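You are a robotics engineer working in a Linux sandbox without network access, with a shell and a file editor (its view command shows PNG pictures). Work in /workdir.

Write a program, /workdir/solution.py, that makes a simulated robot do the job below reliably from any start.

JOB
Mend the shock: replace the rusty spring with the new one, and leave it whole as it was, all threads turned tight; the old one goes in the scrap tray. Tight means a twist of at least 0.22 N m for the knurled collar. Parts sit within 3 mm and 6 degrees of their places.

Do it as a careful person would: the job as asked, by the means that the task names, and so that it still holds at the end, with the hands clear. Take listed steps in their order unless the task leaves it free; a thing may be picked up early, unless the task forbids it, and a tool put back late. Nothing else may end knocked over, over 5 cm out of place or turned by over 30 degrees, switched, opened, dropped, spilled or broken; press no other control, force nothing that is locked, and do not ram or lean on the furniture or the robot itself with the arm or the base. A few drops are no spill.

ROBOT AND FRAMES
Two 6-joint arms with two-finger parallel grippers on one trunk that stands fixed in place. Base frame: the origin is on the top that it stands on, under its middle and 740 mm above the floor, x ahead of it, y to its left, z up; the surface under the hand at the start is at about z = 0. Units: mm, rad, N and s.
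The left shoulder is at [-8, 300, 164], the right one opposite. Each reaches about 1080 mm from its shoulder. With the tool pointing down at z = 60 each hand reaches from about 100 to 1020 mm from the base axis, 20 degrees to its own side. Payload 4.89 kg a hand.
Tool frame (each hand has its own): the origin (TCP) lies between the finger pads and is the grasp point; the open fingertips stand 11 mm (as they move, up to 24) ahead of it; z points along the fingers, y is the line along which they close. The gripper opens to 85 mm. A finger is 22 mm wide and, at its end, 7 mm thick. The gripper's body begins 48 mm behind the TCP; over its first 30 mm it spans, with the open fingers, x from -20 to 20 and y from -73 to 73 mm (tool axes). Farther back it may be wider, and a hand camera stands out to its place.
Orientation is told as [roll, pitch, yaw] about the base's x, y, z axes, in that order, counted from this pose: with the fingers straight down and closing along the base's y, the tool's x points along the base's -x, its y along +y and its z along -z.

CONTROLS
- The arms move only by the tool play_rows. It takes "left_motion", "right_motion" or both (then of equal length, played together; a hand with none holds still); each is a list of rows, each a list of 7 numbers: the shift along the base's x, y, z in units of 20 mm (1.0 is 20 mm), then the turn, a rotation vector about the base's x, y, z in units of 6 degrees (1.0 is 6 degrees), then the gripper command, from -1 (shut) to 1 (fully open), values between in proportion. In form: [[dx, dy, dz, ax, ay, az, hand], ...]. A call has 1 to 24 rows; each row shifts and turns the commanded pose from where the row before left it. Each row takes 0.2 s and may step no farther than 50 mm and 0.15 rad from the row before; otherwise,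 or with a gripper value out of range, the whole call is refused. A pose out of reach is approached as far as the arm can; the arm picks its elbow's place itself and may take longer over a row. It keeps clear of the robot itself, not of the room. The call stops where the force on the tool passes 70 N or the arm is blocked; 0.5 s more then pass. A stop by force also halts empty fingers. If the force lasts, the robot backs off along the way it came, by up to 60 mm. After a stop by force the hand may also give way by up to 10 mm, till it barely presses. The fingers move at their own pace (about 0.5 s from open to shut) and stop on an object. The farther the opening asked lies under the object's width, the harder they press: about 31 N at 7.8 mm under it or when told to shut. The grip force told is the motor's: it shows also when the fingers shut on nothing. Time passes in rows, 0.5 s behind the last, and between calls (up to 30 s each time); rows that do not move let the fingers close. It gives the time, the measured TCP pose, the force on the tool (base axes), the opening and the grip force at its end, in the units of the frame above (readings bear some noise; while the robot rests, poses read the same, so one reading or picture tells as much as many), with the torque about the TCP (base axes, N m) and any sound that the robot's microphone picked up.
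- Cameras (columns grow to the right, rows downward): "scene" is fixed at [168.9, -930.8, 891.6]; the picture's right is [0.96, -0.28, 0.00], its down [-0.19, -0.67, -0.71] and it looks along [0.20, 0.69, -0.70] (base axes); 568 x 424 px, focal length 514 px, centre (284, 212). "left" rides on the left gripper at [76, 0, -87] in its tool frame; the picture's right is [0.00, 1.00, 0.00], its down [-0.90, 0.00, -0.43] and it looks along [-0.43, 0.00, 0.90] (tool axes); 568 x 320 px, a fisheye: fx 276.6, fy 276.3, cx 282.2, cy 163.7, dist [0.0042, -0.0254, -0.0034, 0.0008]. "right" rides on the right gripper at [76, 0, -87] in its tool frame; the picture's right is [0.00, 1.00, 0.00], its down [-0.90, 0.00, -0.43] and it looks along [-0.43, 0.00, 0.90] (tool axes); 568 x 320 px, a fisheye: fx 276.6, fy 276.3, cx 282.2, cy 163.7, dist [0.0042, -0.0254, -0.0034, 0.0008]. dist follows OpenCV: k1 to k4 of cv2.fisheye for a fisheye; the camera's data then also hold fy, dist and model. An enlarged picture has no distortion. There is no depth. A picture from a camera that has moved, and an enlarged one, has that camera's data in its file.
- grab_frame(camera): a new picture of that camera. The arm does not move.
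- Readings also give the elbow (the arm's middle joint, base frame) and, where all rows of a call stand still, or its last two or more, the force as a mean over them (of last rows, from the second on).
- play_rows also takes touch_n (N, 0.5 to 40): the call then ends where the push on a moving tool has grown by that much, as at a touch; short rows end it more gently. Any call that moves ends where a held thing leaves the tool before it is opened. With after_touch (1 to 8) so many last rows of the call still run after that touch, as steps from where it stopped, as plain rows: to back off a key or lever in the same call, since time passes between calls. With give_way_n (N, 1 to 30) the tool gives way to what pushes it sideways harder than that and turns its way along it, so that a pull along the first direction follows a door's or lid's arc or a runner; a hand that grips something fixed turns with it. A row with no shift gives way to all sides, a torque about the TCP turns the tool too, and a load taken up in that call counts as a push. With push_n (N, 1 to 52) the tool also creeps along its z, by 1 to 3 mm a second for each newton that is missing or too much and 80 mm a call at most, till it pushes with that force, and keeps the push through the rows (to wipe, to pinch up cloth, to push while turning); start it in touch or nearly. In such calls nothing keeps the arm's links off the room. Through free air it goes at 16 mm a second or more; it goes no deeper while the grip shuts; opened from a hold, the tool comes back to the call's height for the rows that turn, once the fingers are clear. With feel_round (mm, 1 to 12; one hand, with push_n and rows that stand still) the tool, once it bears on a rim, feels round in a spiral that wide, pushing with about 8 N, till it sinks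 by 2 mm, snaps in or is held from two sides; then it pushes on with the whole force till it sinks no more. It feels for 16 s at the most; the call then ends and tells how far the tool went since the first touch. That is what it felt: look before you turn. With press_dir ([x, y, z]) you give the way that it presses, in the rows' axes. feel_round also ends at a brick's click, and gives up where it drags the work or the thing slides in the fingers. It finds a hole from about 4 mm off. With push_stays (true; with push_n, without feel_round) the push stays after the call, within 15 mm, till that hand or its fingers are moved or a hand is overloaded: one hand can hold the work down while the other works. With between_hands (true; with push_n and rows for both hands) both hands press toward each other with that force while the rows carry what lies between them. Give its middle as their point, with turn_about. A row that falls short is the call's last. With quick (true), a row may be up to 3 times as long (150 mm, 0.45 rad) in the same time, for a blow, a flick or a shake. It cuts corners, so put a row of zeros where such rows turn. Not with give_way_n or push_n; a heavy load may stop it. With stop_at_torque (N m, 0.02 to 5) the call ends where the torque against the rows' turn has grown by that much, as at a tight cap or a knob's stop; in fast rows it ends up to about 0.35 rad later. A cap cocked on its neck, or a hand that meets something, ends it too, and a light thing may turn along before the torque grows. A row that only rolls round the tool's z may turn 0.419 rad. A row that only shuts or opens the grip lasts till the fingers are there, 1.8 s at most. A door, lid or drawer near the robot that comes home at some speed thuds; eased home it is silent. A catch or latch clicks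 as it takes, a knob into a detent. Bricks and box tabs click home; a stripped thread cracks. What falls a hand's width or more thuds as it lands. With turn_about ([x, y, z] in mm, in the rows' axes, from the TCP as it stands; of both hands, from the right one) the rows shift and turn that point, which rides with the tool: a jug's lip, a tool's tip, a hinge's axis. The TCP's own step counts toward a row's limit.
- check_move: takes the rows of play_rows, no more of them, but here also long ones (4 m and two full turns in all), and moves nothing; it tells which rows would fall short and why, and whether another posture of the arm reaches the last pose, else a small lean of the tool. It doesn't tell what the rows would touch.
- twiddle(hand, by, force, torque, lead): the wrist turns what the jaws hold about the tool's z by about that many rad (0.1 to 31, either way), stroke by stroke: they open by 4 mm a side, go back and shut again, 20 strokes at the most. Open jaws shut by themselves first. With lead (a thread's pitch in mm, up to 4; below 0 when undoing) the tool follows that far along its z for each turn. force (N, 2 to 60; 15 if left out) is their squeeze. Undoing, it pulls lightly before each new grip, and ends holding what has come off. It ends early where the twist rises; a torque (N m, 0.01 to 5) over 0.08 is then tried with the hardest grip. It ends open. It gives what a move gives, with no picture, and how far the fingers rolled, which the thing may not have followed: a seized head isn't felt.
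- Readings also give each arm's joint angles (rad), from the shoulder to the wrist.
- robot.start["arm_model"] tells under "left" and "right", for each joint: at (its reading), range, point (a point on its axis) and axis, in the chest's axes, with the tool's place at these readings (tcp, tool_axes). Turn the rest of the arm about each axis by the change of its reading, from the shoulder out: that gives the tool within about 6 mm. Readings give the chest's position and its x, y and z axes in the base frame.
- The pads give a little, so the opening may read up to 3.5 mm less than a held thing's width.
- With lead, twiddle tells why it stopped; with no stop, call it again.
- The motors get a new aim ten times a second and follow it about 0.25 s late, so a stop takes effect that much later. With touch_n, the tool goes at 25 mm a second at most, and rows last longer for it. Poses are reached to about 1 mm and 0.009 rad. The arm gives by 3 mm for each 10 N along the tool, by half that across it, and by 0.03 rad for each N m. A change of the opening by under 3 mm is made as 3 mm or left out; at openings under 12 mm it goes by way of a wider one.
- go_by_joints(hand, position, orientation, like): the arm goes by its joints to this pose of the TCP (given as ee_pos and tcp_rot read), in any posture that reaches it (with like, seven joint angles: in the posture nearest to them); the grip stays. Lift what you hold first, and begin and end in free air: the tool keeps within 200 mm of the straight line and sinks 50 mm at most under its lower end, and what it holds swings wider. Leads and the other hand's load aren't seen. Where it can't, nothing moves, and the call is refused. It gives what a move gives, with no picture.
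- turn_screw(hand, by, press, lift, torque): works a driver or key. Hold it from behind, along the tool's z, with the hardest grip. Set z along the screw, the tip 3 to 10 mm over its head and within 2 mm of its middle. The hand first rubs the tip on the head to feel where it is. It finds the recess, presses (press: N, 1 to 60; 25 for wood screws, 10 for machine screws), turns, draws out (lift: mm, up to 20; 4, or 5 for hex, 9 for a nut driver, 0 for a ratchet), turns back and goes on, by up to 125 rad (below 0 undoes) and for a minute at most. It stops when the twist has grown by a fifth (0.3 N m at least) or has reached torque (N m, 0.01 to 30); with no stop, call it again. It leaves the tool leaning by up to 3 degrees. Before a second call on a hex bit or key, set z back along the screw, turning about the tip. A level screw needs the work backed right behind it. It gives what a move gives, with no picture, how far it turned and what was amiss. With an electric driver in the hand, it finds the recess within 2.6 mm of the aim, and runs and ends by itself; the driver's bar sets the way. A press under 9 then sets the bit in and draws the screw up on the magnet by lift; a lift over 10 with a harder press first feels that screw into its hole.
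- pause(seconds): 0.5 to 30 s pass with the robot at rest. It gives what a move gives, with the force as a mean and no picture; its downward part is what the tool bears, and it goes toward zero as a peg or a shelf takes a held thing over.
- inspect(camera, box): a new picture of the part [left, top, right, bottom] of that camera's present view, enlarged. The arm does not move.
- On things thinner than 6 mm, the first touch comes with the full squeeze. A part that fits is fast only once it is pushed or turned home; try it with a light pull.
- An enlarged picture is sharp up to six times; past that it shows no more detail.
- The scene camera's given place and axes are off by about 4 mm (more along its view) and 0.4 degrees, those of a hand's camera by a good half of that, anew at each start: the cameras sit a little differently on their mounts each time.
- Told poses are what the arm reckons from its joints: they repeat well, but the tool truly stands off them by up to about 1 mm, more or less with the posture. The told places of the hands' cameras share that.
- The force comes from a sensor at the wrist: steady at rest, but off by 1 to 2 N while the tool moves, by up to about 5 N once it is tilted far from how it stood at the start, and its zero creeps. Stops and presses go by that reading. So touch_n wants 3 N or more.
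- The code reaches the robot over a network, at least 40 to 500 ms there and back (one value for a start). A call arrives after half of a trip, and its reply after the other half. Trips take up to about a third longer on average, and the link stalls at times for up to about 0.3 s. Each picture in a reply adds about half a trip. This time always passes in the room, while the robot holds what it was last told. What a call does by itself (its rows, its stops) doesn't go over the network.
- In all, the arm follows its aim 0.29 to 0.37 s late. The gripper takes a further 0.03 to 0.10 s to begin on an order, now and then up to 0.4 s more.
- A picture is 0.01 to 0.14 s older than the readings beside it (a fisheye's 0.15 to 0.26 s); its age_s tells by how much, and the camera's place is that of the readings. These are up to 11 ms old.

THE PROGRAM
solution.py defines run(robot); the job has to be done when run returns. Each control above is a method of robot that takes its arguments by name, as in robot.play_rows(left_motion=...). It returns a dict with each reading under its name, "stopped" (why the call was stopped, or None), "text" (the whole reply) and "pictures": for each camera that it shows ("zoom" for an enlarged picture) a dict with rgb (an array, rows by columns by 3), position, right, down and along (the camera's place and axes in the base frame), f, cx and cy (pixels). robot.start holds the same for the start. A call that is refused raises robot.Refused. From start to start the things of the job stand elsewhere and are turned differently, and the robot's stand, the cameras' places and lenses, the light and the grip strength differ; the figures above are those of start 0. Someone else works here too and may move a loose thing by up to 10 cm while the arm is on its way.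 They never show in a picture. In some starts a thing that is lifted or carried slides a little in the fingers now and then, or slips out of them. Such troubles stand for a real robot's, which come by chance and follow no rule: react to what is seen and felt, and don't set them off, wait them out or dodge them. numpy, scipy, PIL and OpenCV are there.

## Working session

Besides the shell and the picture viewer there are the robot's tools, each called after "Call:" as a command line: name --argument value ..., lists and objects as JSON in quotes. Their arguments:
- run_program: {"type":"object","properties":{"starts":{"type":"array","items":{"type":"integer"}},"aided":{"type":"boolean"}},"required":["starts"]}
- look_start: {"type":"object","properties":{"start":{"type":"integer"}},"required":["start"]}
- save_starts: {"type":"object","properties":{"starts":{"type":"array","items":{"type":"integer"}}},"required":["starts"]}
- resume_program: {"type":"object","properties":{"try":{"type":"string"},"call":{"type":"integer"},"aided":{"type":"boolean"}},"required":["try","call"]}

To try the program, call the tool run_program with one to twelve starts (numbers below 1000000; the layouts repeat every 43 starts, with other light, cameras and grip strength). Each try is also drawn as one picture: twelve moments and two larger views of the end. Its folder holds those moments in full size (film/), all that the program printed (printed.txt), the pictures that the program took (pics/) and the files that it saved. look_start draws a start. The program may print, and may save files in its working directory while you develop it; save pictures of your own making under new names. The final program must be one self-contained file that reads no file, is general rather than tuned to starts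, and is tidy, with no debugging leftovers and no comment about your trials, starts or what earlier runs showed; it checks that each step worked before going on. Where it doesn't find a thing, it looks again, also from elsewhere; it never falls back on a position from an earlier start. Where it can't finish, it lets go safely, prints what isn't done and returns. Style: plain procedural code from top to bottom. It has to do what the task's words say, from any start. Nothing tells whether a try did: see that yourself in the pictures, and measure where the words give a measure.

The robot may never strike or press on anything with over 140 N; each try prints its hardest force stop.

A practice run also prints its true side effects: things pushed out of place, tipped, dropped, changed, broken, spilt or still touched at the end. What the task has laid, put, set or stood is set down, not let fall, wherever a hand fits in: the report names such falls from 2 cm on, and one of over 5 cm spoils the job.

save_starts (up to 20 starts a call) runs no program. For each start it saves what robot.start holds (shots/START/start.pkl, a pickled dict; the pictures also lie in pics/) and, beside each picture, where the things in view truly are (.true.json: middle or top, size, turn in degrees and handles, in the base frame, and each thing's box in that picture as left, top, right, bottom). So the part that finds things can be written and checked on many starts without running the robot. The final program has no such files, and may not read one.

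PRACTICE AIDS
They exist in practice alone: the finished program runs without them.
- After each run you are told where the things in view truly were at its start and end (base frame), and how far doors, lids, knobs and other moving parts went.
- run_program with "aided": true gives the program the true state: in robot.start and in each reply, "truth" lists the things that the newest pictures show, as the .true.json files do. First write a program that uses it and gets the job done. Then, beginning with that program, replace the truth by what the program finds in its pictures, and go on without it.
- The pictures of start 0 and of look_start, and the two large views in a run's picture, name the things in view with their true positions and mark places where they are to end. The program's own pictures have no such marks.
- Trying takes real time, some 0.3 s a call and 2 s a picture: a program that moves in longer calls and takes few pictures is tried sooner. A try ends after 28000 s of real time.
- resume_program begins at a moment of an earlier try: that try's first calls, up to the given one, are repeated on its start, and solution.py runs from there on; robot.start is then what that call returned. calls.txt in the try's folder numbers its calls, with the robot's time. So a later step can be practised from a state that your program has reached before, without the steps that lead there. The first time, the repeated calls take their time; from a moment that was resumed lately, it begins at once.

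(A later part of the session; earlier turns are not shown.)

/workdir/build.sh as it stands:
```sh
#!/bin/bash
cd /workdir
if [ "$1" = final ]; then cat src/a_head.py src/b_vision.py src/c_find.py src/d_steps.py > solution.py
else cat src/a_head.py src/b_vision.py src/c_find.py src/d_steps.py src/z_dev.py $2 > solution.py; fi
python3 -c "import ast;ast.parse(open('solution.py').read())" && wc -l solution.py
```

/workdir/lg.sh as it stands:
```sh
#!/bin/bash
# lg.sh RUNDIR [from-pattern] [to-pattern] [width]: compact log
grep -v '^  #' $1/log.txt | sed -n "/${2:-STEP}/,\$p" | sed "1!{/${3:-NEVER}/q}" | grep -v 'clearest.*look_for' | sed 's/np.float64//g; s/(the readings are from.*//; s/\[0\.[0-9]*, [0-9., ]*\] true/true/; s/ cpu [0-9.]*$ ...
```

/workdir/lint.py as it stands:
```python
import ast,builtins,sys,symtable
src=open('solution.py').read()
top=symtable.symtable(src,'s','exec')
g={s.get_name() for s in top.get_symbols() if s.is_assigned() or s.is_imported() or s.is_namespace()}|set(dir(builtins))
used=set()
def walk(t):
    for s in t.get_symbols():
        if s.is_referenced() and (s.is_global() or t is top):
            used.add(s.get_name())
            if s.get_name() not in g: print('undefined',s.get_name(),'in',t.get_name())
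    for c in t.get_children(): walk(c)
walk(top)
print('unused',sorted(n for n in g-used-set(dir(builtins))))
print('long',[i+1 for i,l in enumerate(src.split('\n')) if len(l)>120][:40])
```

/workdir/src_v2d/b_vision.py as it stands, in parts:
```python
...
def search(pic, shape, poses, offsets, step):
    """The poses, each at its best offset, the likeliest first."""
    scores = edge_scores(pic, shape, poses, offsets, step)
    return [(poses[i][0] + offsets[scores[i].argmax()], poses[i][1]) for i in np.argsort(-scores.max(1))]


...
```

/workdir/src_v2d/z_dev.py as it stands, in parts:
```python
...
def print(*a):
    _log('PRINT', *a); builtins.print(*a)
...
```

Call:
run_program --starts '[100,101,103,104,105,107,109,110,111,112,113,114]'

```text
start 100: the program ran to its end; ended at 764 s after 434 calls; force stops 0; side effects: none; picture: runs/044_start100/film.png
truly, at the start (base frame, mm): new spring middle [255.0, -86.0, 48.0], turned -42.0 degrees; nylon washer middle [250.0, 50.0, 155.0], turned -90.0 degrees; knurled collar middle [250.0, 50.0, 166.0], turned -90.0 degrees; eye bush middle [250.0, 61.0, 195.0], turned 90.0 degrees; eye bush middle [250.0, 39.0, 195.0], turned 90.0 degrees; rusty spring middle [250.0, 50.0, 104.0], turned -90.0 degrees; shock scrap top [330.0, 330.0, 4.0], turned -90.0 degrees; leaflet middle [489.0, -159.0, 133.0], turned -96.0 degrees; scrap tray middle [330.0, 330.0, 18.0], turned -90.0 degrees
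truly, at the end (base frame, mm): new spring middle [249.0, 50.0, 104.0], turned -90.0 degrees; nylon washer middle [250.0, 50.0, 155.0], turned -146.0 degrees; knurled collar middle [250.0, 50.0, 166.0], turned -169.0 degrees; eye bush middle [250.0, 61.0, 195.0], turned 180.0 degrees; eye bush middle [250.0, 39.0, 195.0], turned 180.0 degrees; rusty spring middle [332.0, 330.0, 52.0], turned -75.0 degrees; shock scrap top [330.0, 330.0, 4.0], turned -90.0 degrees; scrap tray middle [330.0, 330.0, 18.0], turned -90.0 degrees
Trying to fit the washer: the fingers missed the washer.
The shock is mended and the rusty spring is in the scrap tray.

start 101: the program ran to its end; ended at 676 s after 374 calls; force stops 0; side effects: none; picture: runs/044_start101/film.png
truly, at the start (base frame, mm): new spring middle [153.0, -61.0, 48.0], turned 12.0 degrees; nylon washer middle [300.0, 0.0, 155.0], turned -90.0 degrees; knurled collar middle [300.0, 0.0, 166.0], turned -90.0 degrees; eye bush middle [300.0, 11.0, 195.0], turned 90.0 degrees; eye bush middle [300.0, -11.0, 195.0], turned 90.0 degrees; rusty spring middle [300.0, 0.0, 104.0], turned -90.0 degrees; shock scrap top [380.0, 280.0, 4.0], turned -90.0 degrees; leaflet middle [565.0, -257.0, 133.0], turned -81.0 degrees
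truly, at the end (base frame, mm): new spring middle [300.0, -1.0, 104.0], turned -89.0 degrees; nylon washer middle [300.0, 0.0, 155.0], turned -136.0 degrees; knurled collar middle [300.0, 0.0, 166.0], turned -148.0 degrees; eye bush middle [300.0, 11.0, 195.0], turned 0.0 degrees; eye bush middle [300.0, -11.0, 195.0], turned 180.0 degrees; rusty spring middle [379.0, 280.0, 52.0], turned -90.0 degrees; shock scrap top [380.0, 280.0, 4.0], turned -90.0 degrees; scrap tray middle [380.0, 280.0, 18.0], turned -90.0 degrees
The shock is mended and the rusty spring is in the scrap tray.

start 103: the program ran to its end; ended at 683 s after 381 calls; force stops 0; side effects: none; picture: runs/044_start103/film.png
truly, at the start (base frame, mm): new spring middle [493.0, -125.0, 48.0], turned -158.0 degrees; nylon washer middle [350.0, -50.0, 155.0], turned -90.0 degrees; knurled collar middle [350.0, -50.0, 166.0], turned -90.0 degrees; eye bush middle [350.0, -39.0, 195.0], turned 90.0 degrees; eye bush middle [350.0, -61.0, 195.0], turned 90.0 degrees; rusty spring middle [350.0, -50.0, 104.0], turned -90.0 degrees; shock scrap top [430.0, 230.0, 4.0], turned -90.0 degrees; leaflet middle [692.0, -211.0, 133.0], turned -93.0 degrees
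truly, at the end (base frame, mm): new spring middle [350.0, -50.0, 104.0], turned -90.0 degrees; nylon washer middle [350.0, -50.0, 155.0], turned -90.0 degrees; knurled collar middle [350.0, -50.0, 166.0], turned -80.0 degrees; eye bush middle [350.0, -39.0, 195.0], turned 0.0 degrees; eye bush middle [350.0, -61.0, 195.0], turned 0.0 degrees; rusty spring middle [432.0, 231.0, 52.0], turned -105.0 degrees; shock scrap top [430.0, 230.0, 4.0], turned -90.0 degrees
The shock is mended and the rusty spring is in the scrap tray.

start 104: the program ran to its end; ended at 667 s after 386 calls; force stops 0; side effects: none; picture: runs/044_start104/film.png
truly, at the start (base frame, mm): new spring middle [267.0, -91.0, 48.0], turned 108.0 degrees; nylon washer middle [350.0, 0.0, 155.0], turned -90.0 degrees; knurled collar middle [350.0, 0.0, 166.0], turned -90.0 degrees; eye bush middle [350.0, 11.0, 195.0], turned 90.0 degrees; eye bush middle [350.0, -11.0, 195.0], turned 90.0 degrees; rusty spring middle [350.0, 0.0, 104.0], turned -90.0 degrees; shock scrap top [430.0, 280.0, 4.0], turned -90.0 degrees; scrap tray middle [430.0, 280.0, 18.0], turned -90.0 degrees
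truly, at the end (base frame, mm): new spring middle [349.0, 0.0, 104.0], turned -90.0 degrees; nylon washer middle [350.0, -1.0, 155.0], turned -90.0 degrees; knurled collar middle [350.0, 0.0, 166.0], turned -155.0 degrees; eye bush middle [350.0, 11.0, 195.0], turned 180.0 degrees; eye bush middle [350.0, -11.0, 195.0], turned 180.0 degrees; rusty spring middle [432.0, 282.0, 52.0], turned -88.0 degrees; shock scrap top [430.0, 280.0, 4.0], turned -90.0 degrees
The shock is mended and the rusty spring is in the scrap tray.

start 105: the program ran to its end; ended at 619 s after 373 calls; force stops 0; side effects: none; picture: runs/044_start105/film.png
truly, at the start (base frame, mm): new spring middle [194.0, -213.0, 48.0], turned 79.0 degrees; nylon washer middle [350.0, -150.0, 155.0], turned -90.0 degrees; knurled collar middle [350.0, -150.0, 166.0], turned -90.0 degrees; eye bush middle [350.0, -139.0, 195.0], turned 90.0 degrees; eye bush middle [350.0, -161.0, 195.0], turned 90.0 degrees; rusty spring middle [350.0, -150.0, 104.0], turned -90.0 degrees; shock scrap top [430.0, 130.0, 4.0], turned -90.0 degrees; leaflet middle [585.0, -412.0, 133.0], turned -111.0 degrees; scrap tray middle [430.0, 130.0, 18.0], turned -90.0 degrees
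truly, at the end (base frame, mm): new spring middle [351.0, -150.0, 104.0], turned -94.0 degrees; nylon washer middle [350.0, -150.0, 155.0], turned -90.0 degrees; knurled collar middle [350.0, -150.0, 166.0], turned -169.0 degrees; eye bush middle [350.0, -139.0, 195.0], turned 180.0 degrees; eye bush middle [350.0, -161.0, 195.0], turned 180.0 degrees; rusty spring middle [431.0, 131.0, 52.0], turned -110.0 degrees; shock scrap top [430.0, 130.0, 4.0], turned -90.0 degrees
The shock is mended and the rusty spring is in the scrap tray.

start 107: the program ran to its end; ended at 625 s after 376 calls; force stops 0; side effects: none; picture: runs/044_start107/film.png
truly, at the start (base frame, mm): new spring middle [359.0, -64.0, 48.0], turned 94.0 degrees; nylon washer middle [350.0, -150.0, 155.0], turned -90.0 degrees; knurled collar middle [350.0, -150.0, 166.0], turned -90.0 degrees; eye bush middle [350.0, -139.0, 195.0], turned 90.0 degrees; eye bush middle [350.0, -161.0, 195.0], turned 90.0 degrees; rusty spring middle [350.0, -150.0, 104.0], turned -90.0 degrees; shock scrap top [430.0, 130.0, 4.0], turned -90.0 degrees; leaflet middle [620.0, -392.0, 133.0], turned -85.0 degrees; scrap tray middle [430.0, 130.0, 18.0], turned -90.0 degrees
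truly, at the end (base frame, mm): new spring middle [351.0, -150.0, 104.0], turned -92.0 degrees; nylon washer middle [350.0, -150.0, 155.0], turned -90.0 degrees; knurled collar middle [350.0, -150.0, 166.0], turned -158.0 degrees; eye bush middle [350.0, -139.0, 195.0], turned 180.0 degrees; eye bush middle [350.0, -161.0, 195.0], turned 0.0 degrees; rusty spring middle [433.0, 130.0, 52.0], turned -105.0 degrees; shock scrap top [430.0, 130.0, 4.0], turned -90.0 degrees
The shock is mended and the rusty spring is in the scrap tray.

start 109: the program ran to its end; ended at 660 s after 375 calls; force stops 0; side effects: none; picture: runs/044_start109/film.png
truly, at the start (base frame, mm): new spring middle [159.0, -107.0, 48.0], turned -56.0 degrees; nylon washer middle [250.0, -50.0, 155.0], turned -90.0 degrees; knurled collar middle [250.0, -50.0, 166.0], turned -90.0 degrees; eye bush middle [250.0, -39.0, 195.0], turned 90.0 degrees; eye bush middle [250.0, -61.0, 195.0], turned 90.0 degrees; rusty spring middle [250.0, -50.0, 104.0], turned -90.0 degrees; shock scrap top [330.0, 230.0, 4.0], turned -90.0 degrees; leaflet middle [550.0, -186.0, 133.0], turned -88.0 degrees; scrap tray middle [330.0, 230.0, 18.0], turned -90.0 degrees; wooden mallet middle [690.0, 450.0, 30.0], turned -82.0 degrees
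truly, at the end (base frame, mm): new spring middle [251.0, -50.0, 104.0], turned -91.0 degrees; nylon washer middle [250.0, -50.0, 155.0], turned -90.0 degrees; knurled collar middle [250.0, -50.0, 166.0], turned -173.0 degrees; eye bush middle [250.0, -39.0, 195.0], turned 180.0 degrees; eye bush middle [250.0, -61.0, 195.0], turned 0.0 degrees; rusty spring middle [331.0, 233.0, 52.0], turned -105.0 degrees; shock scrap top [330.0, 230.0, 4.0], turned -90.0 degrees; scrap tray middle [330.0, 230.0, 18.0], turned -90.0 degrees
The shock is mended and the rusty spring is in the scrap tray.

start 110: the program ran to its end; ended at 655 s after 375 calls; force stops 0; side effects: none; picture: runs/044_start110/film.png
truly, at the start (base frame, mm): new spring middle [405.0, 60.0, 48.0], turned -42.0 degrees; nylon washer middle [350.0, 150.0, 155.0], turned -90.0 degrees; knurled collar middle [350.0, 150.0, 166.0], turned -90.0 degrees; eye bush middle [350.0, 161.0, 195.0], turned 90.0 degrees; eye bush middle [350.0, 139.0, 195.0], turned 90.0 degrees; rusty spring middle [350.0, 150.0, 104.0], turned -90.0 degrees; shock scrap top [430.0, 430.0, 4.0], turned -90.0 degrees; scrap tray middle [430.0, 430.0, 18.0], turned -90.0 degrees
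truly, at the end (base frame, mm): new spring middle [351.0, 150.0, 104.0], turned -91.0 degrees; nylon washer middle [350.0, 149.0, 155.0], turned -90.0 degrees; knurled collar middle [350.0, 150.0, 166.0], turned 174.0 degrees; eye bush middle [350.0, 161.0, 195.0], turned 0.0 degrees; eye bush middle [350.0, 139.0, 195.0], turned 0.0 degrees; rusty spring middle [431.0, 430.0, 52.0], turned -76.0 degrees; shock scrap top [430.0, 430.0, 4.0], turned -90.0 degrees
The shock is mended and the rusty spring is in the scrap tray.

start 111: the program ran to its end; ended at 778 s after 438 calls; force stops 0; side effects: none; picture: runs/044_start111/film.png
truly, at the start (base frame, mm): new spring middle [289.0, -266.0, 48.0], turned -37.0 degrees; nylon washer middle [250.0, -50.0, 155.0], turned -90.0 degrees; knurled collar middle [250.0, -50.0, 166.0], turned -90.0 degrees; eye bush middle [250.0, -39.0, 195.0], turned 90.0 degrees; eye bush middle [250.0, -61.0, 195.0], turned 90.0 degrees; rusty spring middle [250.0, -50.0, 104.0], turned -90.0 degrees; shock scrap top [330.0, 230.0, 4.0], turned -90.0 degrees; leaflet middle [532.0, -322.0, 133.0], turned -73.0 degrees; scrap tray middle [330.0, 230.0, 18.0], turned -90.0 degrees
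truly, at the end (base frame, mm): new spring middle [250.0, -49.0, 104.0], turned 87.0 degrees; nylon washer middle [250.0, -50.0, 155.0], turned -73.0 degrees; knurled collar middle [250.0, -50.0, 166.0], turned 179.0 degrees; eye bush middle [250.0, -39.0, 195.0], turned 0.0 degrees; eye bush middle [250.0, -61.0, 195.0], turned 180.0 degrees; rusty spring middle [331.0, 229.0, 52.0], turned -100.0 degrees; shock scrap top [330.0, 230.0, 4.0], turned -90.0 degrees; scrap tray middle [330.0, 230.0, 18.0], turned -90.0 degrees
Trying to fit the new spring: the new spring slipped out of the fingers.
The shock is mended and the rusty spring is in the scrap tray.

start 112: the program ran to its end; ended at 778 s after 391 calls; force stops 0; side effects: none; picture: runs/044_start112/film.png
truly, at the start (base frame, mm): new spring middle [395.0, 282.0, 48.0], turned -175.0 degrees; nylon washer middle [350.0, 150.0, 155.0], turned -90.0 degrees; knurled collar middle [350.0, 150.0, 166.0], turned -90.0 degrees; eye bush middle [350.0, 161.0, 195.0], turned 90.0 degrees; eye bush middle [350.0, 139.0, 195.0], turned 90.0 degrees; rusty spring middle [350.0, 150.0, 104.0], turned -90.0 degrees; shock scrap top [430.0, 430.0, 4.0], turned -90.0 degrees; leaflet middle [669.0, -104.0, 133.0], turned -86.0 degrees; scrap tray middle [430.0, 430.0, 18.0], turned -90.0 degrees
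truly, at the end (base frame, mm): new spring middle [350.0, 150.0, 104.0], turned -92.0 degrees; nylon washer middle [350.0, 150.0, 155.0], turned -90.0 degrees; knurled collar middle [350.0, 150.0, 166.0], turned 170.0 degrees; eye bush middle [350.0, 161.0, 195.0], turned 0.0 degrees; eye bush middle [350.0, 139.0, 195.0], turned 0.0 degrees; rusty spring middle [432.0, 430.0, 52.0], turned -75.0 degrees; shock scrap top [430.0, 430.0, 4.0], turned -90.0 degrees
The shock is mended and the rusty spring is in the scrap tray.

start 113: the program ran to its end; ended at 647 s after 390 calls; force stops 0; side effects: none; picture: runs/044_start113/film.png
truly, at the start (base frame, mm): new spring middle [197.0, -306.0, 48.0], turned 166.0 degrees; nylon washer middle [200.0, -100.0, 155.0], turned -90.0 degrees; knurled collar middle [200.0, -100.0, 166.0], turned -90.0 degrees; eye bush middle [200.0, -89.0, 195.0], turned 90.0 degrees; eye bush middle [200.0, -111.0, 195.0], turned 90.0 degrees; rusty spring middle [200.0, -100.0, 104.0], turned -90.0 degrees; shock scrap top [280.0, 180.0, 4.0], turned -90.0 degrees; leaflet middle [507.0, -251.0, 133.0], turned -80.0 degrees
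truly, at the end (base frame, mm): new spring middle [200.0, -100.0, 104.0], turned -95.0 degrees; nylon washer middle [200.0, -100.0, 155.0], turned -147.0 degrees; knurled collar middle [200.0, -100.0, 166.0], turned -173.0 degrees; eye bush middle [200.0, -89.0, 195.0], turned 0.0 degrees; eye bush middle [200.0, -111.0, 195.0], turned 180.0 degrees; rusty spring middle [280.0, 183.0, 52.0], turned -105.0 degrees; shock scrap top [280.0, 180.0, 4.0], turned -90.0 degrees
The shock is mended and the rusty spring is in the scrap tray.

start 114: the program ran to its end; ended at 619 s after 377 calls; force stops 0; side effects: none; picture: runs/044_start114/film.png
truly, at the start (base frame, mm): new spring middle [404.0, -264.0, 48.0], turned 167.0 degrees; nylon washer middle [250.0, -50.0, 155.0], turned -90.0 degrees; knurled collar middle [250.0, -50.0, 166.0], turned -90.0 degrees; eye bush middle [250.0, -39.0, 195.0], turned 90.0 degrees; eye bush middle [250.0, -61.0, 195.0], turned 90.0 degrees; rusty spring middle [250.0, -50.0, 104.0], turned -90.0 degrees; shock scrap top [330.0, 230.0, 4.0], turned -90.0 degrees; leaflet middle [650.0, -211.0, 133.0], turned -90.0 degrees; scrap tray middle [330.0, 230.0, 18.0], turned -90.0 degrees; wooden mallet middle [690.0, 450.0, 30.0], turned -82.0 degrees
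truly, at the end (base frame, mm): new spring middle [249.0, -50.0, 104.0], turned -93.0 degrees; nylon washer middle [250.0, -50.0, 155.0], turned -90.0 degrees; knurled collar middle [250.0, -50.0, 166.0], turned -160.0 degrees; eye bush middle [250.0, -39.0, 195.0], turned 180.0 degrees; eye bush middle [250.0, -61.0, 195.0], turned 180.0 degrees; rusty spring middle [333.0, 230.0, 52.0], turned -105.0 degrees; scrap tray middle [330.0, 230.0, 18.0], turned -90.0 degrees
The shock is mended and the rusty spring is in the scrap tray.
```

```bash
cd /workdir && for d in runs/044_start*; do echo "== $d  $(grep -E 'look_on_shock (rusty|new)' $d/log.txt | sed -E 's/.*look_on_shock (\w+).* ph (-?[0-9]+).*/\1:\2/' | tr '\n' ' ') $(grep -E 'check_hold new' $d/log.txt | tail -1 | sed -E 's/.* ph (-?[0-9]+).*/inhand:\1/')"; grep -E 'twist at the wrist' $d/log.txt | sed -E 's/^ *//' | cut -c1-250; done
```

```text
== runs/044_start100  rusty:91 new:91  inhand:-2
#356 647.6 l [249.9, 50.1, 184.0] [-0.002, 0.002, 0.03] F [-0.9, -0.8, -0.2] Tz 0.0 w 74.4 0.2 fingers rolled: 0.122 | strokes: 2 | stopped: the twist at the wrist rose to the torque asked for
== runs/044_start101  rusty:92 new:91  inhand:-86
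#295 553.5 l [300.0, 0.0, 184.6] [0.004, -0.004, -0.054] F [0.2, 0.0, 0.0] Tz -0.01 w 74.0 0.1 fingers rolled: 0.122 | strokes: 2 | stopped: the twist at the wrist rose to the torque asked for
== runs/044_start103  rusty:89 new:89  inhand:-23
#302 562.8 l [349.4, -49.9, 184.8] [0.003, 0.0, -0.122] F [0.2, -0.3, -0.8] Tz 0.02 w 74.7 0.0 fingers rolled: 0.14 | strokes: 2 | stopped: the twist at the wrist rose to the torque asked for
== runs/044_start104  rusty:89 new:91  inhand:160
#301 544.7 l [349.8, -0.2, 184.1] [0.0, -0.002, -0.162] F [0.0, 0.0, -0.2] Tz 0.0 w 74.8 0.0 fingers rolled: 0.314 | strokes: 2 | stopped: the twist at the wrist rose to the torque asked for
== runs/044_start105  rusty:89 new:86  inhand:175
#295 510.4 l [350.2, -149.9, 183.9] [-0.003, 0.002, 0.091] F [-0.8, -0.3, 0.2] Tz 0.0 w 64.0 0.0 fingers rolled: 0.489 | strokes: 2 | stopped: the twist at the wrist rose to the torque asked for
== runs/044_start107  rusty:91 new:87  inhand:175
#296 515.6 l [350.0, -150.4, 184.4] [0.0, -0.002, -0.23] F [0.2, 0.0, 0.1] Tz 0.02 w 74.8 0.1 fingers rolled: 0.157 | strokes: 2 | stopped: the twist at the wrist rose to the torque asked for
== runs/044_start109  rusty:89 new:88  inhand:39
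#296 542.1 l [251.1, -50.1, 185.0] [0.0, -0.002, -0.48] F [-0.8, -1.0, 0.7] Tz -0.03 w 75.2 0.0 fingers rolled: 0.349 | strokes: 2 | stopped: the twist at the wrist rose to the torque asked for
== runs/044_start110  rusty:89 new:89  inhand:25
#297 540.6 l [349.4, 149.6, 184.0] [0.001, -0.002, 0.406] F [-0.3, 0.2, 0.1] Tz 0.01 w 75.2 0.2 fingers rolled: 0.122 | strokes: 2 | stopped: the twist at the wrist rose to the torque asked for
== runs/044_start111  rusty:91 new:89  inhand:115
#358 657.9 l [249.2, -49.7, 184.4] [-0.002, -0.002, 0.019] F [0.2, 0.0, 0.5] Tz -0.03 w 72.8 0.2 fingers rolled: 0.0 | strokes: 2 | stopped: the twist at the wrist rose to the torque asked for
== runs/044_start112  rusty:89 new:87  inhand:112
#305 635.9 l [350.3, 149.8, 183.7] [0.0, 0.0, 0.438] F [-0.3, 0.5, 0.0] Tz 0.03 w 74.9 0.1 fingers rolled: 0.14 | strokes: 2 | stopped: the twist at the wrist rose to the torque asked for
== runs/044_start113  rusty:89 new:85  inhand:99
#300 521.3 l [199.9, -99.6, 184.4] [0.001, 0.0, -0.48] F [-0.5, 0.4, -1.1] Tz -0.02 w 74.8 0.1 fingers rolled: 0.332 | strokes: 2 | stopped: the twist at the wrist rose to the torque asked for
== runs/044_start114  rusty:91 new:86  inhand:130
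#299 510.5 l [249.3, -50.0, 184.8] [0.001, -0.002, -0.251] F [0.1, -0.2, 1.1] Tz -0.02 w 73.6 0.0 fingers rolled: 0.157 | strokes: 2 | stopped: the twist at the wrist rose to the torque asked for
```

View /workdir/runs/044_start103/film.png

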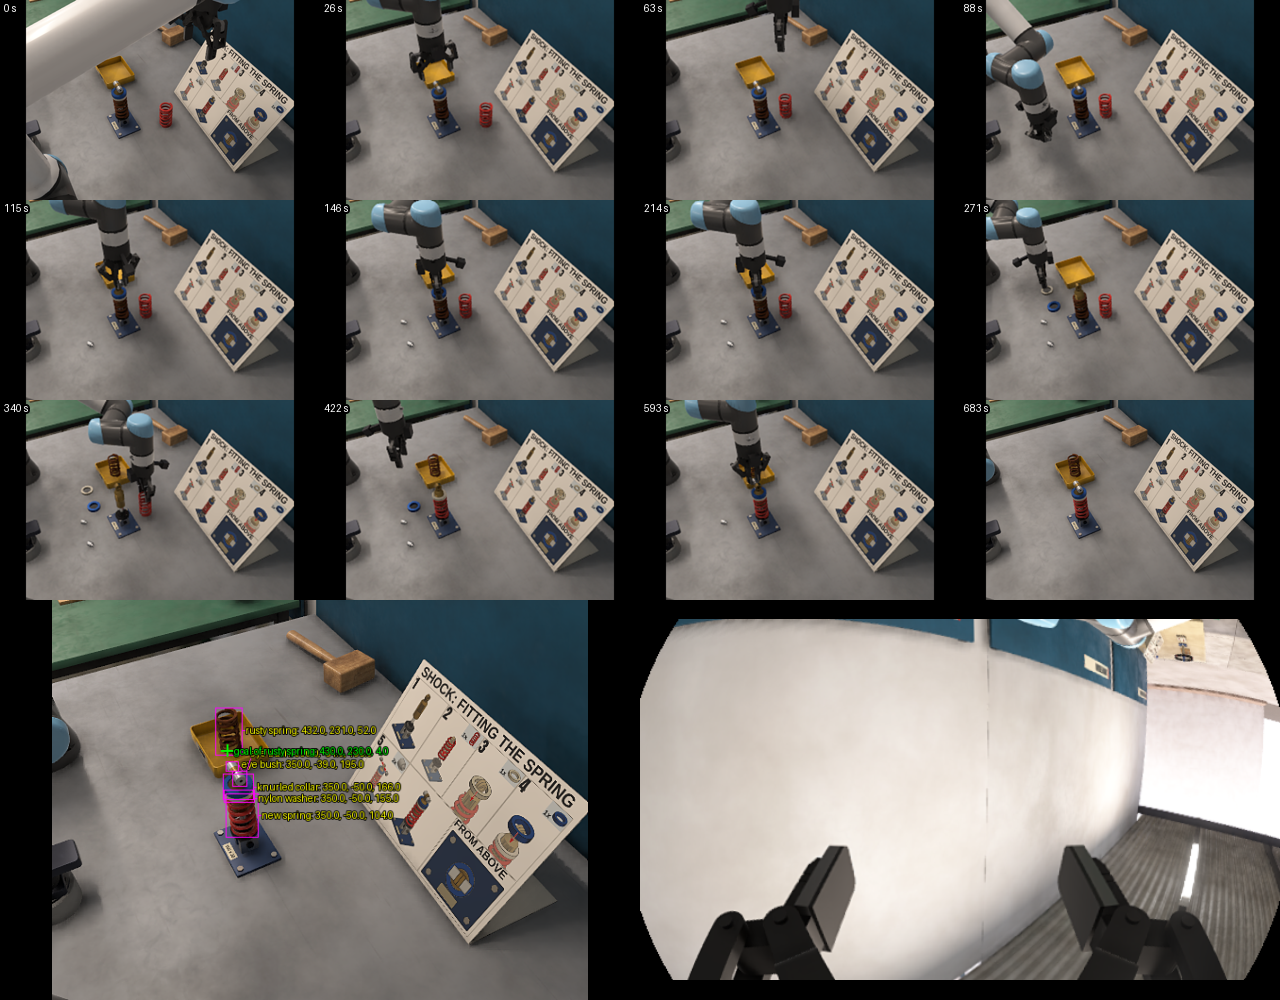

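```bash
cd /workdir && for s in 103 101; do echo == $s; sed -n '/STEP screw the collar/,/STEP push in the first/p' runs/044_start$s/log.txt | sed -n '/check_hold/,$p' | sed 's/np.float64//g; s/^ *//; s/(the readings are from.*//' | awk '/w 4[0-9]\.|w 5[0-9]\.|twist|look_on|check_hold/' | cut -c1-215; done
```

```text
== 103
* check_hold collar inhand [-1.1, 0.0, 17.9] ax [0.003, -0.002, -1.0] ph 134 world [349.8, -49.8, 222.7] [0.85] true [] cpu 0.1
#254 450.5 l [350.1, -52.1, 240.3] [-0.004, 0.0, 1.923] F [0.4, -1.1, -0.9] Tz 0.03 w 48.5 33.9 
#255 451.5 l [350.0, -50.6, 239.1] [0.002, -0.006, 1.923] F [0.9, -0.3, -0.2] Tz 0.03 w 48.5 33.5 
#256 455.1 l [350.4, -51.0, 197.6] [0.002, -0.006, 1.925] F [1.5, -0.9, -1.4] Tz 0.02 w 48.5 34.3 
#257 457.1 l [350.1, -50.5, 193.0] [0.0, -0.006, 1.925] F [1.0, -0.4, -0.1] Tz 0.04 w 48.5 33.7 stopped in row 7 (left hand): TOUCH
#258 458.1 l [350.2, -50.5, 193.0] [0.0, -0.006, 1.925] F [0.6, 0.3, 2.5] Tz 0.02 w 48.5 34.2 
#259 462.7 l [350.3, -50.2, 191.9] [0.002, -0.002, 2.812] F [1.8, 3.5, 5.5] Tz 0.05 w 48.5 33.5 
#260 464.0 l [350.3, -50.2, 191.9] [0.002, -0.002, 2.812] F [3.5, 2.0, -3.8] Tz 0.06 w 48.5 33.7 
#261 465.0 l [350.3, -50.2, 191.9] [0.002, -0.002, 2.812] F [1.8, 3.7, 5.7] Tz 0.07 w 48.5 33.3 
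#266 474.1 l [349.9, -49.4, 192.0] [0.007, -0.002, 1.927] F [3.2, 1.7, 0.1] Tz 0.0 w 50.7 33.8 
#267 477.8 l [349.4, -49.7, 190.9] [0.004, 0.0, 2.812] F [1.4, 2.5, -0.3] Tz 0.05 w 50.7 33.3 
#271 485.5 l [349.7, -49.6, 190.9] [0.0, -0.002, 1.926] F [0.4, -1.1, -1.2] Tz 0.01 w 49.6 34.0 
#272 489.1 l [349.4, -50.0, 189.6] [0.003, -0.002, 2.808] F [0.7, -0.2, 2.0] Tz 0.04 w 49.6 33.0 
#276 496.9 l [349.9, -49.7, 189.2] [0.0, 0.0, 1.932] F [0.9, -0.2, -0.2] Tz 0.02 w 50.3 33.1 
#277 500.7 l [349.9, -50.0, 188.0] [-0.002, -0.003, 2.814] F [0.7, -0.6, 0.2] Tz 0.05 w 50.3 33.2 
#281 508.4 l [350.0, -50.0, 187.7] [0.0, 0.0, 1.929] F [0.7, -1.2, -0.6] Tz 0.0 w 50.7 33.6 
#282 512.0 l [349.8, -50.0, 186.6] [0.0, -0.003, 2.815] F [0.8, -0.2, -0.6] Tz 0.05 w 50.7 33.5 
#286 519.8 l [350.0, -50.0, 186.7] [0.0, -0.002, 1.927] F [0.4, -1.1, -0.8] Tz 0.01 w 48.8 33.5 
#287 523.5 l [349.8, -50.2, 185.4] [-0.002, -0.003, 2.812] F [0.2, 0.7, 3.2] Tz 0.05 w 48.8 33.7 
#291 531.2 l [349.9, -50.1, 185.3] [0.001, -0.004, 1.929] F [0.6, -0.4, -0.8] Tz 0.0 w 50.7 33.5 
#292 534.3 l [350.0, -50.1, 184.2] [0.0, -0.005, -2.375] F [3.0, -1.2, 2.1] Tz 0.06 w 50.7 33.1 
#296 541.7 l [349.8, -49.6, 184.0] [-0.002, 0.0, 1.93] F [-1.3, -0.9, 0.0] Tz -0.02 w 50.7 34.1 
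#297 544.8 l [350.0, -49.6, 183.9] [-0.002, -0.005, 0.908] F [-0.6, -0.4, 1.0] Tz -0.21 w 50.7 33.7 stopped in row 12 (left hand): the torque grew by the amount asked; the commanded pose is now the measured one
#302 562.8 l [349.4, -49.9, 184.8] [0.003, 0.0, -0.122] F [0.2, -0.3, -0.8] Tz 0.02 w 74.7 0.0 fingers rolled: 0.14 | strokes: 2 | stopped: the twist at the wrist rose to the torque asked for
* look_on_shock collar [349.5, -49.8, 166.4] ax [0.0, 0.0, 1.0] ph 0 [0.95] true [] cpu 0.1
== 101
* check_hold collar inhand [-1.0, 0.0, 17.4] ax [0.004, 0.0, -1.0] ph 150 world [298.6, 1.1, 222.5] [0.88] true [] cpu 0.1
#249 440.9 l [300.2, -0.9, 239.7] [0.002, 0.0, 1.936] F [-0.4, 0.3, -0.3] Tz -0.01 w 49.7 26.9 
#250 444.5 l [300.2, -1.0, 197.6] [0.002, 0.0, 1.936] F [0.1, -0.1, -0.1] Tz -0.01 w 49.7 27.6 
#251 446.8 l [300.6, -0.9, 193.0] [0.0, 0.0, 1.936] F [0.2, 0.0, 0.9] Tz -0.01 w 49.1 25.2 stopped in row 8 (left hand): TOUCH
#252 447.8 l [300.5, -0.9, 193.0] [0.0, 0.0, 1.936] F [3.1, -0.4, 2.6] Tz 0.0 w 49.1 25.2 
#253 452.5 l [301.0, -0.1, 192.0] [0.002, 0.002, 2.822] F [3.7, 3.2, 5.1] Tz 0.0 w 48.8 24.8 
#254 453.7 l [301.0, -0.1, 192.0] [0.002, 0.002, 2.82] F [5.4, 3.5, -3.4] Tz 0.0 w 48.8 24.7 
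#255 454.7 l [301.0, -0.1, 191.9] [0.004, 0.002, 2.82] F [3.6, 3.2, 5.5] Tz -0.06 w 48.8 24.8 
#259 463.0 l [300.1, 0.3, 191.3] [0.002, -0.002, 1.936] F [0.3, -0.3, 0.2] Tz -0.04 w 50.8 26.7 
#260 466.6 l [300.1, 0.4, 189.7] [0.002, 0.0, 2.817] F [0.1, -0.1, 0.1] Tz 0.01 w 50.8 27.1 
#265 475.4 l [300.0, 0.6, 190.5] [-0.002, 0.002, 1.93] F [3.8, 3.3, 0.4] Tz -0.03 w 49.7 26.8 
#266 479.1 l [299.9, 0.2, 189.4] [-0.003, -0.001, 2.813] F [0.1, 0.6, 2.7] Tz 0.0 w 48.4 24.5 
#270 486.9 l [300.2, 0.3, 188.9] [-0.004, 0.002, 1.931] F [3.1, -0.3, 0.3] Tz -0.04 w 50.8 27.0 
#271 490.5 l [299.8, 0.2, 187.7] [-0.004, 0.002, 2.818] F [0.6, 0.4, 0.1] Tz 0.02 w 50.8 26.6 
#275 498.3 l [300.0, 0.4, 187.6] [0.0, 0.002, 1.932] F [3.8, -0.6, -0.3] Tz -0.04 w 50.0 26.7 
#276 501.9 l [300.0, 0.1, 186.3] [0.0, 0.002, 2.822] F [3.3, 0.1, 0.1] Tz 0.01 w 50.0 27.4 
#280 510.3 l [300.1, 0.3, 186.1] [0.0, 0.0, 1.936] F [3.8, -0.1, 0.1] Tz -0.06 w 50.0 27.3 
#281 513.9 l [300.0, 0.5, 184.9] [0.002, 0.002, 2.82] F [0.3, 0.5, 0.1] Tz 0.02 w 50.0 27.2 
#285 521.8 l [300.1, 0.8, 185.1] [-0.002, -0.003, 1.934] F [4.2, 3.3, 0.5] Tz 0.0 w 50.8 27.1 
#286 524.9 l [299.9, -0.3, 184.0] [-0.002, 0.0, -2.367] F [0.5, 0.7, 3.3] Tz 0.0 w 50.8 27.0 
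#290 532.1 l [300.3, 0.1, 184.1] [-0.005, 0.0, 1.928] F [3.2, -0.5, 0.1] Tz -0.06 w 50.0 26.2 
#291 536.0 l [299.9, -0.2, 184.0] [-0.009, 0.002, 0.773] F [1.5, -1.2, 0.2] Tz -0.2 w 48.8 23.7 stopped in row 14 (left hand): the torque grew by the amount asked; the commanded pose is now the measured one
#295 553.5 l [300.0, 0.0, 184.6] [0.004, -0.004, -0.054] F [0.2, 0.0, 0.0] Tz -0.01 w 74.0 0.1 fingers rolled: 0.122 | strokes: 2 | stopped: the twist at the wrist rose to the torque asked for
* look_on_shock collar [299.7, 0.3, 166.2] ax [0.0, 0.0, 1.0] ph 0 [0.95] true [] cpu 0.1
```

```bash
cd /workdir && python3 - <<'E'
import glob,re
out=[]
for f in sorted(glob.glob('runs/0[2-4]*/log.txt')):
    t=open(f).read()
    if 'STEP fit the washer' not in t or 'STEP fit the new spring' not in t: continue
    seg=t[t.index('STEP fit the new spring'):t.index('STEP fit the washer')]
    m=re.findall(r'look_on_shock new spring .*? ph (-?\d+)',seg)
    h=re.findall(r'check_hold new spring .*? ph (-?\d+)',seg)
    fb=re.findall(r'look_for new spring .*? ph (-?\d+).*',seg)
    if m: out.append((f[5:-8],int(m[-1]),int(h[-1]) if h else None,'PRINT' in seg))
print(len(out)); print(sorted(o[1] for o in out)); print([o for o in out if abs(o[1]-90)>4])
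print(sorted((o[2],o[1]-90) for o in out if o[2] is not None and not o[3]))
E
```

```text
56
[22, 23, 26, 44, 45, 69, 71, 83, 84, 85, 85, 85, 85, 85, 85, 86, 86, 86, 87, 87, 87, 87, 88, 88, 88, 88, 89, 89, 89, 89, 89, 89, 89, 89, 89, 89, 89, 89, 91, 91, 91, 91, 91, 91, 91, 92, 92, 92, 92, 92, 92, 92, 94, 94, 95, 103]
[('022_start0', 22, -142, False), ('022_start22', 26, 136, False), ('022_start27', 23, 100, False), ('023_start39', 85, 110, False), ('024_start3', 85, 55, False), ('024_start5', 95, 12, False), ('025_start7', 103, 178, True), ('026_start15', 85, -55, True), ('026_start17', 84, 91, True), ('026_start5', 45, -17, True), ('027_start17', 85, 130, True), ('029_start18', 83, -84, True), ('040_start16', 69, -70, True), ('040_start3', 85, 70, False), ('040_start5', 44, 11, False), ('040_start7', 71, -168, True), ('044_start113', 85, 99, False)]
[(-178, 2), (-172, 4), (-171, 2), (-169, -1), (-167, 1), (-155, -1), (-142, -68), (-101, -1), (-99, 2), (-86, 1), (-81, -1), (-62, 2), (-47, 2), (-41, -3), (-24, 2), (-23, -1), (-10, -1), (-3, -3), (-2, 1), (6, 1), (7, -1), (11, -46), (12, 5), (25, -1), (39, -2), (55, -5), (68, -1), (70, -5), (70, -4), (99, -5), (100, -67), (110, -5), (112, -3), (130, -4), (136, -64), (160, 1), (174, -1), (175, -4), (175, -3)]
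```

```bash
cd /workdir && for r in 040_start5 026_start5 029_start18 024_start3 040_start3; do echo == $r; ./lg.sh runs/$r 'STEP see how' 'STEP fit the washer' 175 | grep -E 'look_on_shock|fit new|check_hold new|clearest new' | tail -7; done
```

```text
== 040_start5
* look_on_shock rusty spring [349.4,-50.7,104.6] ax [0,0,1] ph 89 true [([350,-50,104],-90,0)]
* fit new spring [491.8,-147.7,47.9] ax [0,0,1] ph 124 0.83 true [([492,-147,48],-57,0)]
* clearest new spring left [491.8,-147.7,105.9] yaw -45 pitch 0.00 crowd 0 from take_from_bench
* check_hold new spring inhand [0.2,-0,58.2] ax [-0.003,-0.005,-1] ph 11 world [349.8,-50.8,263.9] [0.92] true [([350,-50,263],-92,0)]
* look_on_shock new spring [349.8,-50.7,105.1] ax [0,0,1] ph 44 true [([351,-50,104],-92,0)]
== 026_start5
* clearest new spring left [491.6,-148.1,106.2] yaw -45 pitch 0.00 crowd 0 from take_from_bench
* look_on_shock new spring None true [([458,-123,48],-58,0)]
* fit new spring [457.2,-124.3,48.2] ax [0,0,1] ph 122 0.69 true [([458,-123,48],-58,0)]
* fit new spring [457.3,-124,47.8] ax [0,0,1] ph 122 0.83 true [([458,-123,48],-58,0)]
* clearest new spring left [457.3,-124,105.8] yaw -75 pitch 0.00 crowd 0 from take_from_bench
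* check_hold new spring inhand [0.3,0,58.6] ax [-0.004,-0.002,-1] ph -17 world [349.1,-49.9,263.7] [0.93] true [([350,-50,263],-91,0)]
* look_on_shock new spring [349.5,-50.7,104.8] ax [0,0,1] ph 45 true [([350,-50,104],-91,0)]
== 029_start18
* clearest new spring left [193,-13,77.6] yaw -45 pitch -0.78 crowd 0 from set_down
* check_hold new spring inhand [14.5,-0,28.3] ax [0.7,-0.003,0.714] ph 80 world [198.4,-19.7,85.5] [0.92] true [([199,-20,85],-125,179)]
* clearest new spring left [193.3,-13.3,77.8] yaw -45 pitch -0.78 crowd 0 from set_down
* fit new spring [198.4,-23,48.2] ax [0,0,1] ph -126 0.84 true [([199,-22,48],-124,180)]
* clearest new spring left [198.4,-23,106.2] yaw -30 pitch 0.00 crowd 0 from take_from_bench
* check_hold new spring inhand [-0.8,0,59.6] ax [-0.006,0.003,-1] ph -84 world [349.1,-1.2,263] [0.83] true [([350,-2,263],85,179)]
* look_on_shock new spring [348.9,-1.6,105] ax [0,0,1] ph 83 true [([350,-1,104],84,180)]
== 024_start3
* look_on_shock rusty spring [248.8,-49.3,105.2] ax [0,0,1] ph 91 true [([250,-50,104],-90,0)]
* fit new spring [265,-204.8,47.9] ax [0,0,1] ph 65 0.87 true [([266,-205,48],-119,0)]
* clearest new spring left [265,-204.8,105.9] yaw -59 pitch 0.00 crowd 0 from take_from_bench
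* check_hold new spring inhand [-0.5,0,58.1] ax [-0.006,-0.002,-1] ph 55 world [249.4,-48.6,263.1] [0.94] true [([251,-49,263],-93,0)]
* look_on_shock new spring [248.5,-49,105] ax [0,0,1] ph 85 true [([250,-50,104],-93,0)]
== 040_start3
* look_on_shock rusty spring [248.6,-49.5,105.4] ax [0,0,1] ph 91 true [([250,-50,104],-90,0)]
* fit new spring [265,-204.8,48.3] ax [0,0,1] ph 65 0.87 true [([266,-205,48],-119,0)]
* clearest new spring left [265,-204.8,106.3] yaw -45 pitch 0.00 crowd 0 from take_from_bench
* check_hold new spring inhand [-0.7,0,58.5] ax [0.002,0.002,-1] ph 70 world [249.1,-49.6,262.6] [0.93] true [([251,-50,262],-93,0)]
* look_on_shock new spring [248.2,-49.4,104.5] ax [0,0,1] ph 85 true [([250,-50,104],-93,0)]
```

```bash
cd /workdir && python3 - <<'E'
import glob,re,collections
out=[]
for f in sorted(glob.glob('runs/0[2-4]*/log.txt')):
    t=open(f).read()
    m=re.search(r'STEP see how.*?look_on_shock rusty spring ([^\n]*)',t,re.S)
    if m:
        p=re.search(r'ph (-?\d+)',m.group(1)); out.append((f[5:-8],int(p.group(1)) if p else None))
print(len(out),collections.Counter(o[1] for o in out)); print([o for o in out if o[1] is None or abs(o[1]-90)>3])
E
for d in runs/044_start*; do sed -n '/STEP squeeze/,/STEP see that/p' $d/log.txt | grep -oE 'w 4[0-9]\.[0-9]' | tr '\n' ' '; echo -n '| '; done; echo; grep -h 'STEP take the hands' runs/044_start*/log.txt | wc -l; grep -hE 'LOW MOVE|Traceback|logfail' runs/044_start*/log.txt | head -3
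```

```text
78 Counter({89: 31, 91: 27, 92: 7, 90: 4, 24: 2, 25: 2, 88: 2, 23: 1, 95: 1, 105: 1})
[('021_start26', 24), ('021_start27', 24), ('021_start6', 25), ('022_start0', 25), ('022_start27', 23), ('025_start2', 95), ('025_start7', 105)]
w 42.9 | w 42.8 | w 42.9 | w 42.8 | w 42.8 | w 42.9 | w 42.8 | w 42.8 | w 43.2 | w 42.9 | w 42.8 | w 42.8 | 
12
```

```bash
cd /workdir && ./build.sh final && python3 lint.py; grep -nE "open\(|pickle|truth|_log|import |print\(|#" solution.py | cut -c1-150; md5sum solution.py; cp solution.py /workdir/final_v1.py.bak
```

```text
1712 solution.py
unused ['run']
long []
8:import cv2
9:import numpy as np
10:from scipy.optimize import least_squares
11:from scipy.spatial.transform import Rotation
18:# Tubes (axis, from, to, outer radius, inner radius) that make up each shape, about its own middle.
19:# The middle of a bush is that of its thick part; the middle of the shock is that of its eye.
36:# For each part: its shape and colour, its width in the jaws, the opening to pass over it, how far its
37:# middle lies ahead of the TCP when held, and the height of its middle on the bench and on the shock.
50:# Hue range in degrees and least saturation.
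53:# The arm's links, the wrist's offset to the side, and the TCP's heights when it crosses the bench.
130:# ---------------------------------------------------------------- moving the arms
294:# ---------------------------------------------------------------- pictures
360:# ---------------------------------------------------------------- outlines of the parts
438:# ---------------------------------------------------------------- fitting outlines to a picture
542:# ---------------------------------------------------------------- the bench as a whole
639:# ---------------------------------------------------------------- choosing poses that leave room
779:# ---------------------------------------------------------------- finding the shock, the tray and the parts
1101:# ---------------------------------------------------------------- holding and setting down
1242:                print(f'While making safe: {trouble}.')
1246:# ---------------------------------------------------------------- taking parts from the bench
1350:# ---------------------------------------------------------------- taking parts from the shock
1443:# ---------------------------------------------------------------- the steps: taking the shock apart
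1504:# ---------------------------------------------------------------- the steps: putting the shock together
1652:# ---------------------------------------------------------------- the job
1696:            print(f'Trying to {title}: {trouble}.')
1708:            print('Not done: ' + '; '.join(entry[0] for entry in STEPS[number:]) + '.')
1711:        print('The shock is mended and the rusty spring is in the scrap tray.')
d4545545649aab0451aea68d46ed663a  solution.py
```

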